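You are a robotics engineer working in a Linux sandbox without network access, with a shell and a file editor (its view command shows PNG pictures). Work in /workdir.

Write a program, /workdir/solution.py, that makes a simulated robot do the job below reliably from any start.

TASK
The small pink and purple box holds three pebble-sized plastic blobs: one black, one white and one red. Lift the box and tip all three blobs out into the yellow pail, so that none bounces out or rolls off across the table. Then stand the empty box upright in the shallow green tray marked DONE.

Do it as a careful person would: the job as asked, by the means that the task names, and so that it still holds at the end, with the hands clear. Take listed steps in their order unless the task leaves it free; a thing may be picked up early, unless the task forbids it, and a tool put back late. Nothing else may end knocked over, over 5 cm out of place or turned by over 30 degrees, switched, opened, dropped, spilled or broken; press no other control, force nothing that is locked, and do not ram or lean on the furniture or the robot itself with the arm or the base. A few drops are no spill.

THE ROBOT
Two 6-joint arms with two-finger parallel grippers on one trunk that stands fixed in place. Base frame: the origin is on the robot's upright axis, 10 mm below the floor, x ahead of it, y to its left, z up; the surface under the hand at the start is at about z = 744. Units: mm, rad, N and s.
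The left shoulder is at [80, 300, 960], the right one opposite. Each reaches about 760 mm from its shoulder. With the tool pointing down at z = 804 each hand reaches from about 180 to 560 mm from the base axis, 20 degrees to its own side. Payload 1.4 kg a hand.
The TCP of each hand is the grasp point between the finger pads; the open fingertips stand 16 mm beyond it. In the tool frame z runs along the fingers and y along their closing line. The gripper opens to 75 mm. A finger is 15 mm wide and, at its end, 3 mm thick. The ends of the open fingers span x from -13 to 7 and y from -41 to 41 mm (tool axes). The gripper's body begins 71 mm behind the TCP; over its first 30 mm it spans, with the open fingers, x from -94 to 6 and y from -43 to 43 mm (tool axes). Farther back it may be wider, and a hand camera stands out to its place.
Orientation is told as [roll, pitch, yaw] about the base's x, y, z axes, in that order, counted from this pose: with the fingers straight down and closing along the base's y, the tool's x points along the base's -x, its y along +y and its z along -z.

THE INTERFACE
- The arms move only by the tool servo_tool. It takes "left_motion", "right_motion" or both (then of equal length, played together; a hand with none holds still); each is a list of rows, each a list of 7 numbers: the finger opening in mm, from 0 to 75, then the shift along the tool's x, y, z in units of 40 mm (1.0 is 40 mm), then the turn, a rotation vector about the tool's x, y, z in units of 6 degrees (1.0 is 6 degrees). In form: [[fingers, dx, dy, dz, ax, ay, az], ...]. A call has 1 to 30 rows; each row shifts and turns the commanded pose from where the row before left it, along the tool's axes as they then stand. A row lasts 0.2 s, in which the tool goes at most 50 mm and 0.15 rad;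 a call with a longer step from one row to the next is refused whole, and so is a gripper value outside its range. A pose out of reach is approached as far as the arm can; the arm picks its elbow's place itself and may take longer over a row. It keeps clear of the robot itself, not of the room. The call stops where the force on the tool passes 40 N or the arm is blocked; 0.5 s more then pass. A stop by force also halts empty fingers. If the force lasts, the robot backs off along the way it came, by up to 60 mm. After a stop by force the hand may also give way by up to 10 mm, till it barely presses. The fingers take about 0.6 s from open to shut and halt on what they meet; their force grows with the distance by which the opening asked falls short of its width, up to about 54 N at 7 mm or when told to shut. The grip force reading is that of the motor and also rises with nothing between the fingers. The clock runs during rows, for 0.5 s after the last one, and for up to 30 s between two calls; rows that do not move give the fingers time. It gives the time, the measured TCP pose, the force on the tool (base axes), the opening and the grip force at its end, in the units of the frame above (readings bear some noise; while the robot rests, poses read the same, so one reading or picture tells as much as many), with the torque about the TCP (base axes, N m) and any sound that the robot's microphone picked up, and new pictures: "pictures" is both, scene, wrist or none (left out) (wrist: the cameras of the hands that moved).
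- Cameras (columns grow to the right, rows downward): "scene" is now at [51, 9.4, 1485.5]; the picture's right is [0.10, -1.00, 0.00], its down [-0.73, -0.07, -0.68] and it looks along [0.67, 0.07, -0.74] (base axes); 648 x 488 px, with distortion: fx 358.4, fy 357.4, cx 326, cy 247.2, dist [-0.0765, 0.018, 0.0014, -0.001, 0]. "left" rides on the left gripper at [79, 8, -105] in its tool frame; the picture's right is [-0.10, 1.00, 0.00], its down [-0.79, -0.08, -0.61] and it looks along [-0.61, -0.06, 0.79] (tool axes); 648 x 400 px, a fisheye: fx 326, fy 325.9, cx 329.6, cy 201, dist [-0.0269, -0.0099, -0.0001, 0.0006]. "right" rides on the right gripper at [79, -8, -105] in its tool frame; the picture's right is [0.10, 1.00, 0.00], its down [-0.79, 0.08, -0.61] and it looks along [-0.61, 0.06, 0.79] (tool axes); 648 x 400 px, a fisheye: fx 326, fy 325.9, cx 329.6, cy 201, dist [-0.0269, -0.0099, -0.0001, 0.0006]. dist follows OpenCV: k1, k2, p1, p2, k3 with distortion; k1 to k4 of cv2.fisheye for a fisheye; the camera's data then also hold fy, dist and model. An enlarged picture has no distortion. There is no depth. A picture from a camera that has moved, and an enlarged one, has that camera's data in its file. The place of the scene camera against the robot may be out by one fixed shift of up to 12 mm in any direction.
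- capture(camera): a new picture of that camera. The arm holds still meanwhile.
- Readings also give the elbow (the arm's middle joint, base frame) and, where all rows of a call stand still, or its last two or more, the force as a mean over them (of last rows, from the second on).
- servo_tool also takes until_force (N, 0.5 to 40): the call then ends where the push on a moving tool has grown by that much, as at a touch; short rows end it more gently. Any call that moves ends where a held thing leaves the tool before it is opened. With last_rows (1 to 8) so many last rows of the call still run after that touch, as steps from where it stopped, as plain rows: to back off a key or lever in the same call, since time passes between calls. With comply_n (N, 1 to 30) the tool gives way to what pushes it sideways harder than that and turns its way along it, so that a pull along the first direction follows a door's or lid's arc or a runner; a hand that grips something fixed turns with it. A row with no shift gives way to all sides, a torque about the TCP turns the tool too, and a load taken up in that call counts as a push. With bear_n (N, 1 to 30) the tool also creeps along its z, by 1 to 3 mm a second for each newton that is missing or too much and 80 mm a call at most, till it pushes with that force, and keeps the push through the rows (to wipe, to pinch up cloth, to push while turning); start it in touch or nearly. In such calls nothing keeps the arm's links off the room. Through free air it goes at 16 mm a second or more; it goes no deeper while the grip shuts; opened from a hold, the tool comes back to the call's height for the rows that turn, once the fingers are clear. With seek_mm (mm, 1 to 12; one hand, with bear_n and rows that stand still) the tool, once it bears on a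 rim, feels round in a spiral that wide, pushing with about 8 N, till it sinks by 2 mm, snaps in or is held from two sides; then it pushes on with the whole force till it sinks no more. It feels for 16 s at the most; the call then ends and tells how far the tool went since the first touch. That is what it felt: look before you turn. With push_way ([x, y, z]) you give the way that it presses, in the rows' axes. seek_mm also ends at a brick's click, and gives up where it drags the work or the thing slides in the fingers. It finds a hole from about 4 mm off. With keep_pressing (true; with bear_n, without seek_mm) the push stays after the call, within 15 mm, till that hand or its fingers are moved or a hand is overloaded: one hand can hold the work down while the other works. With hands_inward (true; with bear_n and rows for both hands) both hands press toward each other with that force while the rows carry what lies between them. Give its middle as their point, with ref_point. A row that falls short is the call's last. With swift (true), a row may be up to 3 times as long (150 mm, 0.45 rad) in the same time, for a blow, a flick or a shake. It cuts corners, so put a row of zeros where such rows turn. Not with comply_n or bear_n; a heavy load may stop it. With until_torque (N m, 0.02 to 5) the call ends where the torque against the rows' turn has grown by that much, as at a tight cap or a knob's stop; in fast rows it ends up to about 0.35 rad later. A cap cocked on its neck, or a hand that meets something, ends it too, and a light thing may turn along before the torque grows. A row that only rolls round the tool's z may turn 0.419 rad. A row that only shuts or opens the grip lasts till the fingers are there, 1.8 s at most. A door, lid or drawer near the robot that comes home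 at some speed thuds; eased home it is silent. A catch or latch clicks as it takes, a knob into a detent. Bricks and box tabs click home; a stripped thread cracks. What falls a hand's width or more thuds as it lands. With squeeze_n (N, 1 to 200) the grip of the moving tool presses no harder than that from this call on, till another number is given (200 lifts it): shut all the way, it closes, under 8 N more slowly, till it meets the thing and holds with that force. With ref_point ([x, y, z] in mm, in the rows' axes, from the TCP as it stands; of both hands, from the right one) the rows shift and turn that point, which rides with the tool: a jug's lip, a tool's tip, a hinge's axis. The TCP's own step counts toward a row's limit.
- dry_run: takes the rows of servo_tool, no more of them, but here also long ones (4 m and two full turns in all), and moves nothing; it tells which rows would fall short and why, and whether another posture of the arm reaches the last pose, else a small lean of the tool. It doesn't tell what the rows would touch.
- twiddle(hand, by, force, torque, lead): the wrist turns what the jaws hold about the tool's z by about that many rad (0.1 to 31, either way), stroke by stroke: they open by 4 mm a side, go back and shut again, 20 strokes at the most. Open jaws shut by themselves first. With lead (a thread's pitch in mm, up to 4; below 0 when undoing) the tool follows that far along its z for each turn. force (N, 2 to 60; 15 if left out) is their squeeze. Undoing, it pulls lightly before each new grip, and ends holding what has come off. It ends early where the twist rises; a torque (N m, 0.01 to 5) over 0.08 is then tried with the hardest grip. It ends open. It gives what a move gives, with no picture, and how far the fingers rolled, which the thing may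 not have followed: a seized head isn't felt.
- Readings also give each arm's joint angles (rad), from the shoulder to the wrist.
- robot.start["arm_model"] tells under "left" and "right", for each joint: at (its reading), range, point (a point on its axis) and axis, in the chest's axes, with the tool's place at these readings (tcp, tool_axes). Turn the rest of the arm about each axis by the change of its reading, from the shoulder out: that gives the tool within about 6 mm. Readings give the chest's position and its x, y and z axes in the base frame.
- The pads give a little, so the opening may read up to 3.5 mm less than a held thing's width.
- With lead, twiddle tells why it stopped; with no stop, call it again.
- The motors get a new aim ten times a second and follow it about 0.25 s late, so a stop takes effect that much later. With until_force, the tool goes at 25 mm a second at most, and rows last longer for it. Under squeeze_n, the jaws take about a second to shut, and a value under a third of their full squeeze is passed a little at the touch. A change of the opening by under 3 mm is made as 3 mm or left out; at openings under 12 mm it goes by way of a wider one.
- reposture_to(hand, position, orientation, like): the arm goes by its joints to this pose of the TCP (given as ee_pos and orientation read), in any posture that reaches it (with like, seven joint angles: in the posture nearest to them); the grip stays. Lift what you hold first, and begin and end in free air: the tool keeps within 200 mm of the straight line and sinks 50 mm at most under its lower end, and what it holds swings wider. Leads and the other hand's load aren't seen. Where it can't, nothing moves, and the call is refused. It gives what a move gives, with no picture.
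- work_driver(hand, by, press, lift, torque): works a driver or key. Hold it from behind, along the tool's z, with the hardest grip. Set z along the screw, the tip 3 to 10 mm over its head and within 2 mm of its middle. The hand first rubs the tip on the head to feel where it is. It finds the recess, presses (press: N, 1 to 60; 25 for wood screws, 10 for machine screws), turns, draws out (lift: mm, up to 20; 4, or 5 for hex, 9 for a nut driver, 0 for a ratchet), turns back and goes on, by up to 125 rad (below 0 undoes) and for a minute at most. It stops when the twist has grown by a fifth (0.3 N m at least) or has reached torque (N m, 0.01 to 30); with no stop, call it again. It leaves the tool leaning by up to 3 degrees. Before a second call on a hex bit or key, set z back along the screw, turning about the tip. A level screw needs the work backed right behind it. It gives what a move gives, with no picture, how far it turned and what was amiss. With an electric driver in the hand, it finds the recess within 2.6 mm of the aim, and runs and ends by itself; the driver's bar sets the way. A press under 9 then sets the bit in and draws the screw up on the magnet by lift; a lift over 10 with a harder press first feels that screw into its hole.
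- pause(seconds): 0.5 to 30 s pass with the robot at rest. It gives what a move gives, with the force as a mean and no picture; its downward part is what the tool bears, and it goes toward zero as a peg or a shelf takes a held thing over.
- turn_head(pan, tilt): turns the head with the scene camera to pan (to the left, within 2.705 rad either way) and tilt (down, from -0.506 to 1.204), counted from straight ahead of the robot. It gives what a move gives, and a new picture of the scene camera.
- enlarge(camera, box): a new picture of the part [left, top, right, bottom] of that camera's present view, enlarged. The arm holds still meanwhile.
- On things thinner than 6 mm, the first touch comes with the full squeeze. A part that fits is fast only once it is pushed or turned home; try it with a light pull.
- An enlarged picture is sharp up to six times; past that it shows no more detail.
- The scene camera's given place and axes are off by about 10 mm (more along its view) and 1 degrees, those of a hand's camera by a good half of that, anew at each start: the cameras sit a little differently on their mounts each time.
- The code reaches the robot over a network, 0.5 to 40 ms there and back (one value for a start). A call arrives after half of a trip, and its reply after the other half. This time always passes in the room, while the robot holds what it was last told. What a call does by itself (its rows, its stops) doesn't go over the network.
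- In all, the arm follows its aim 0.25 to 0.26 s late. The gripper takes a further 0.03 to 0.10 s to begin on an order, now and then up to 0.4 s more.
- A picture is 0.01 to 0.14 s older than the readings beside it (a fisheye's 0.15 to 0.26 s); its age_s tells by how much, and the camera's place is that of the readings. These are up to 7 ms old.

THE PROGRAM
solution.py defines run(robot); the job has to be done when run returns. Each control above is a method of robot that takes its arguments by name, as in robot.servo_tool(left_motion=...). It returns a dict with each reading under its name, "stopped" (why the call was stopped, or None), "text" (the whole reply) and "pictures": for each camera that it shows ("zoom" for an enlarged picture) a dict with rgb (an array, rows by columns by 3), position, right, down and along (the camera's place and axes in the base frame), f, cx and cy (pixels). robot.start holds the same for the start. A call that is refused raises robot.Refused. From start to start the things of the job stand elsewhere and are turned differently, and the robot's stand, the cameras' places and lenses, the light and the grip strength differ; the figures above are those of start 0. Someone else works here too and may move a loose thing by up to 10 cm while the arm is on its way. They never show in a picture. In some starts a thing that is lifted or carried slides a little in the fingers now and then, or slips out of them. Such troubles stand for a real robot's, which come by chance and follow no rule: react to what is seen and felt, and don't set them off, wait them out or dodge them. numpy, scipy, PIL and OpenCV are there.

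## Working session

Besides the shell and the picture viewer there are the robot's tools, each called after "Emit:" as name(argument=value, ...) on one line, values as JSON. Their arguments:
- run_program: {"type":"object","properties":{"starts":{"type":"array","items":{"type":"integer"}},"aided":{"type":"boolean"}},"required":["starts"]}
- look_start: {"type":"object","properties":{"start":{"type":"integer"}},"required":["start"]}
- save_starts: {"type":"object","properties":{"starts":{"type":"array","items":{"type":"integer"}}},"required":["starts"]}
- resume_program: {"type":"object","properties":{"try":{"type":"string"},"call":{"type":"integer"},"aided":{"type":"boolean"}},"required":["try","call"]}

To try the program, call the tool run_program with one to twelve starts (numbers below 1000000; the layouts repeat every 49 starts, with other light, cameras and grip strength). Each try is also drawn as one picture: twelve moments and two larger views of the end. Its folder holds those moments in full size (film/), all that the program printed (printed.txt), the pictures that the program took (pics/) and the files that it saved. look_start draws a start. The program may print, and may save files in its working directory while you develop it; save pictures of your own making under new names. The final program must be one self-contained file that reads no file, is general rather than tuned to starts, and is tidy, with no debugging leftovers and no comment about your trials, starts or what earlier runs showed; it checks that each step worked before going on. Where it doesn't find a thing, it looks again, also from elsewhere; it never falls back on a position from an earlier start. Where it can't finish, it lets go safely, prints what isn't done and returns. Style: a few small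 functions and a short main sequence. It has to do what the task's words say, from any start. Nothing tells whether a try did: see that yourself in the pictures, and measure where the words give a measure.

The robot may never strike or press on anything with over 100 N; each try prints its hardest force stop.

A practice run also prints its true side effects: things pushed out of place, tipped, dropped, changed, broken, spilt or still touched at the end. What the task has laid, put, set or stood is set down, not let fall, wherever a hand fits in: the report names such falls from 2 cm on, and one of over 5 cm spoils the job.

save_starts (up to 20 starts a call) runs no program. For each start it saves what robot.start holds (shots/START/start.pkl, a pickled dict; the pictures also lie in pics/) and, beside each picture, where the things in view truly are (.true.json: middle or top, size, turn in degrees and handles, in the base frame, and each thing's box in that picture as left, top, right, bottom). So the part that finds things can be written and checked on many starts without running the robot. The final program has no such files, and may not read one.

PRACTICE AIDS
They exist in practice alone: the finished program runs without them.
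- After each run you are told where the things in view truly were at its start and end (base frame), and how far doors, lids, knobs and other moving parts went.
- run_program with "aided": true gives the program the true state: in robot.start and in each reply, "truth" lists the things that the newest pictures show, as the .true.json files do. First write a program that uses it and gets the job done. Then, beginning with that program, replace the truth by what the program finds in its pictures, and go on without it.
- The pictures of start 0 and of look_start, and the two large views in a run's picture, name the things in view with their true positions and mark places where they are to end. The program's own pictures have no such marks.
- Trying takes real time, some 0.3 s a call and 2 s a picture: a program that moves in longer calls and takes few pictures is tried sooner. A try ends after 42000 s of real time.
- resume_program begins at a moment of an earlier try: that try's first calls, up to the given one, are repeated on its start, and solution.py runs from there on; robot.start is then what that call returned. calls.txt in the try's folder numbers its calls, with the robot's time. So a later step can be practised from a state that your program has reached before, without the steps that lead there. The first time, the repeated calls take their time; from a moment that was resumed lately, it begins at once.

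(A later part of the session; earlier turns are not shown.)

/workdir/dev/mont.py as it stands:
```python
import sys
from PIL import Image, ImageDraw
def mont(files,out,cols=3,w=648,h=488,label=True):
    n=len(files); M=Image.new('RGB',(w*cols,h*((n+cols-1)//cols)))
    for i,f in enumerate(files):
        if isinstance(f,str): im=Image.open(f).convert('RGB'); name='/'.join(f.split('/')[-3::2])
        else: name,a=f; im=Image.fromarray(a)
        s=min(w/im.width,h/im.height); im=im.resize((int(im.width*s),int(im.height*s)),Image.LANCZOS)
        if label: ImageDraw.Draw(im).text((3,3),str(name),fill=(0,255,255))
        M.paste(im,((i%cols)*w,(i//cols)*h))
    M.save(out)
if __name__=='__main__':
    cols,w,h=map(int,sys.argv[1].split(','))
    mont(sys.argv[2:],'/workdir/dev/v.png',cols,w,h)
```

View /workdir/dev/v.png

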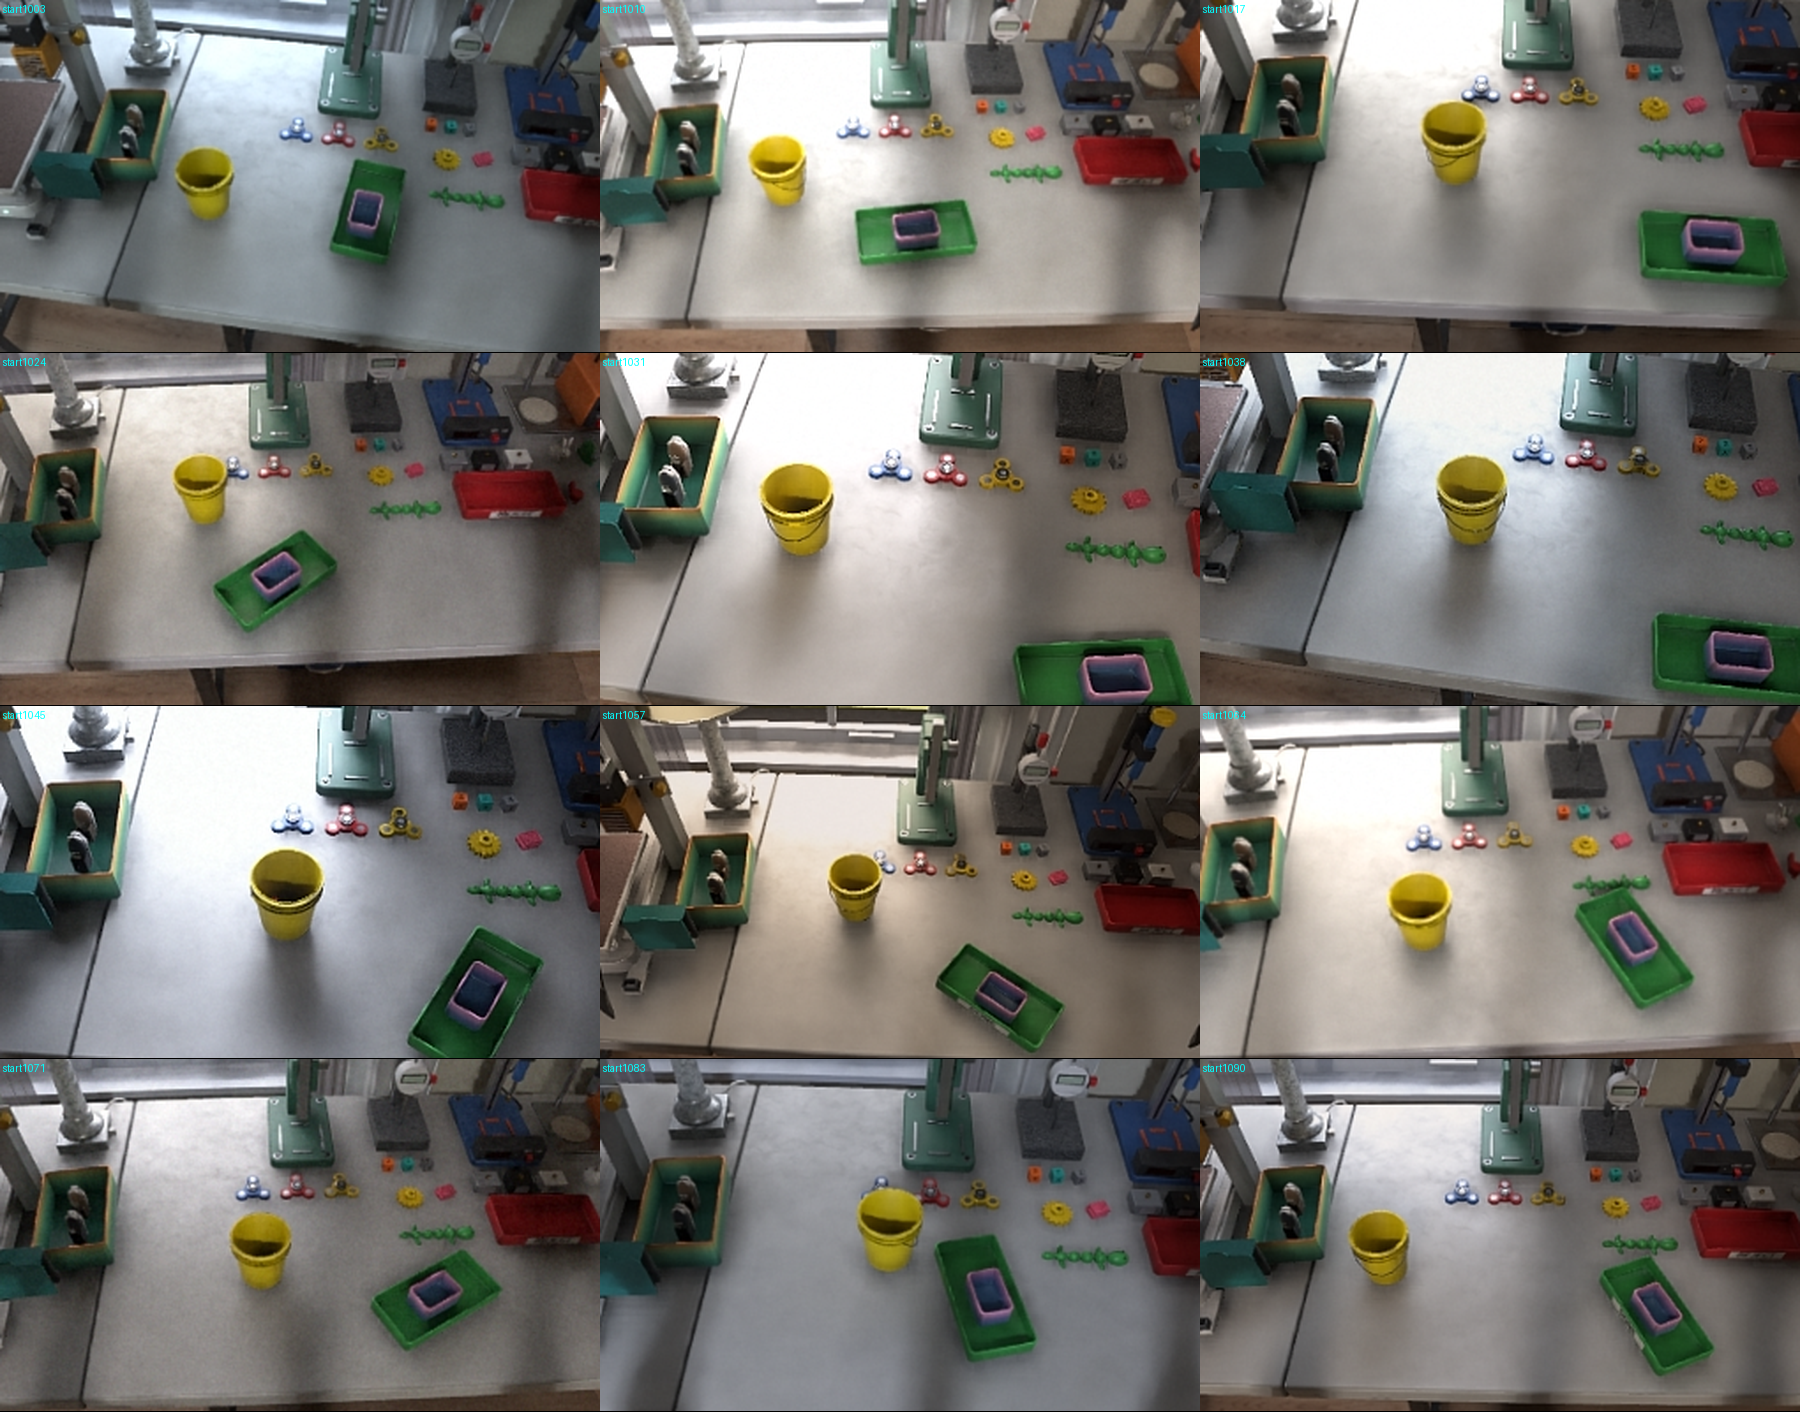

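```bash
cd /workdir/dev; python - <<'E'
import glob,json,numpy as np,itertools
from PIL import Image
from mont import mont
L=[]
for d in sorted(glob.glob('/workdir/runs/02[34]_*')):
    F=sorted(glob.glob(d+'/pics/*.png'))
    G=[list(g) for k,g in itertools.groupby(F,key=lambda f:'scene' in f) if not k]
    g=max(G,key=len)
    for f in (g[2],g[-1]): L.append((d[-4:]+' '+f.split('/')[-1][:3],np.ascontiguousarray((255*(np.asarray(Image.open(f).convert('RGB'))[20:320,190:470]/255)**.6).astype(np.uint8))))
mont(L,'v.png',8,220,236)
E
cd ..; cmp solution.py runs/024_start1090/solution.py && cmp solution.py runs/023_start1003/solution.py && echo "solution.py is the tested file"; grep -h -i -B1 -A1 "left the tool\|stopped" runs/023_start1003/calls.txt runs/024_start1090/calls.txt | cut -c1-170 | head
```

```text
solution.py is the tested file
```

View /workdir/dev/v.png

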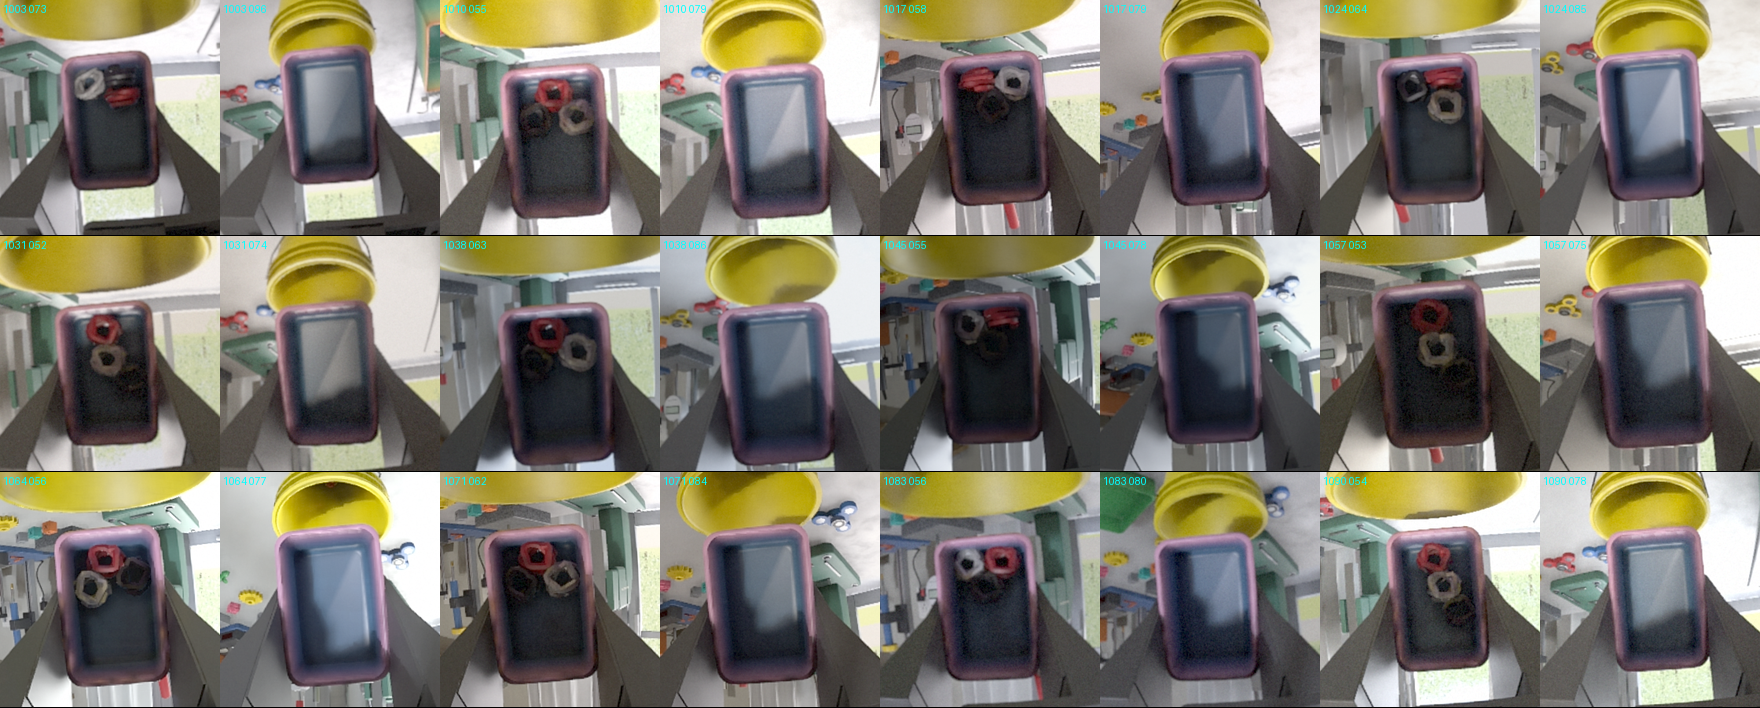

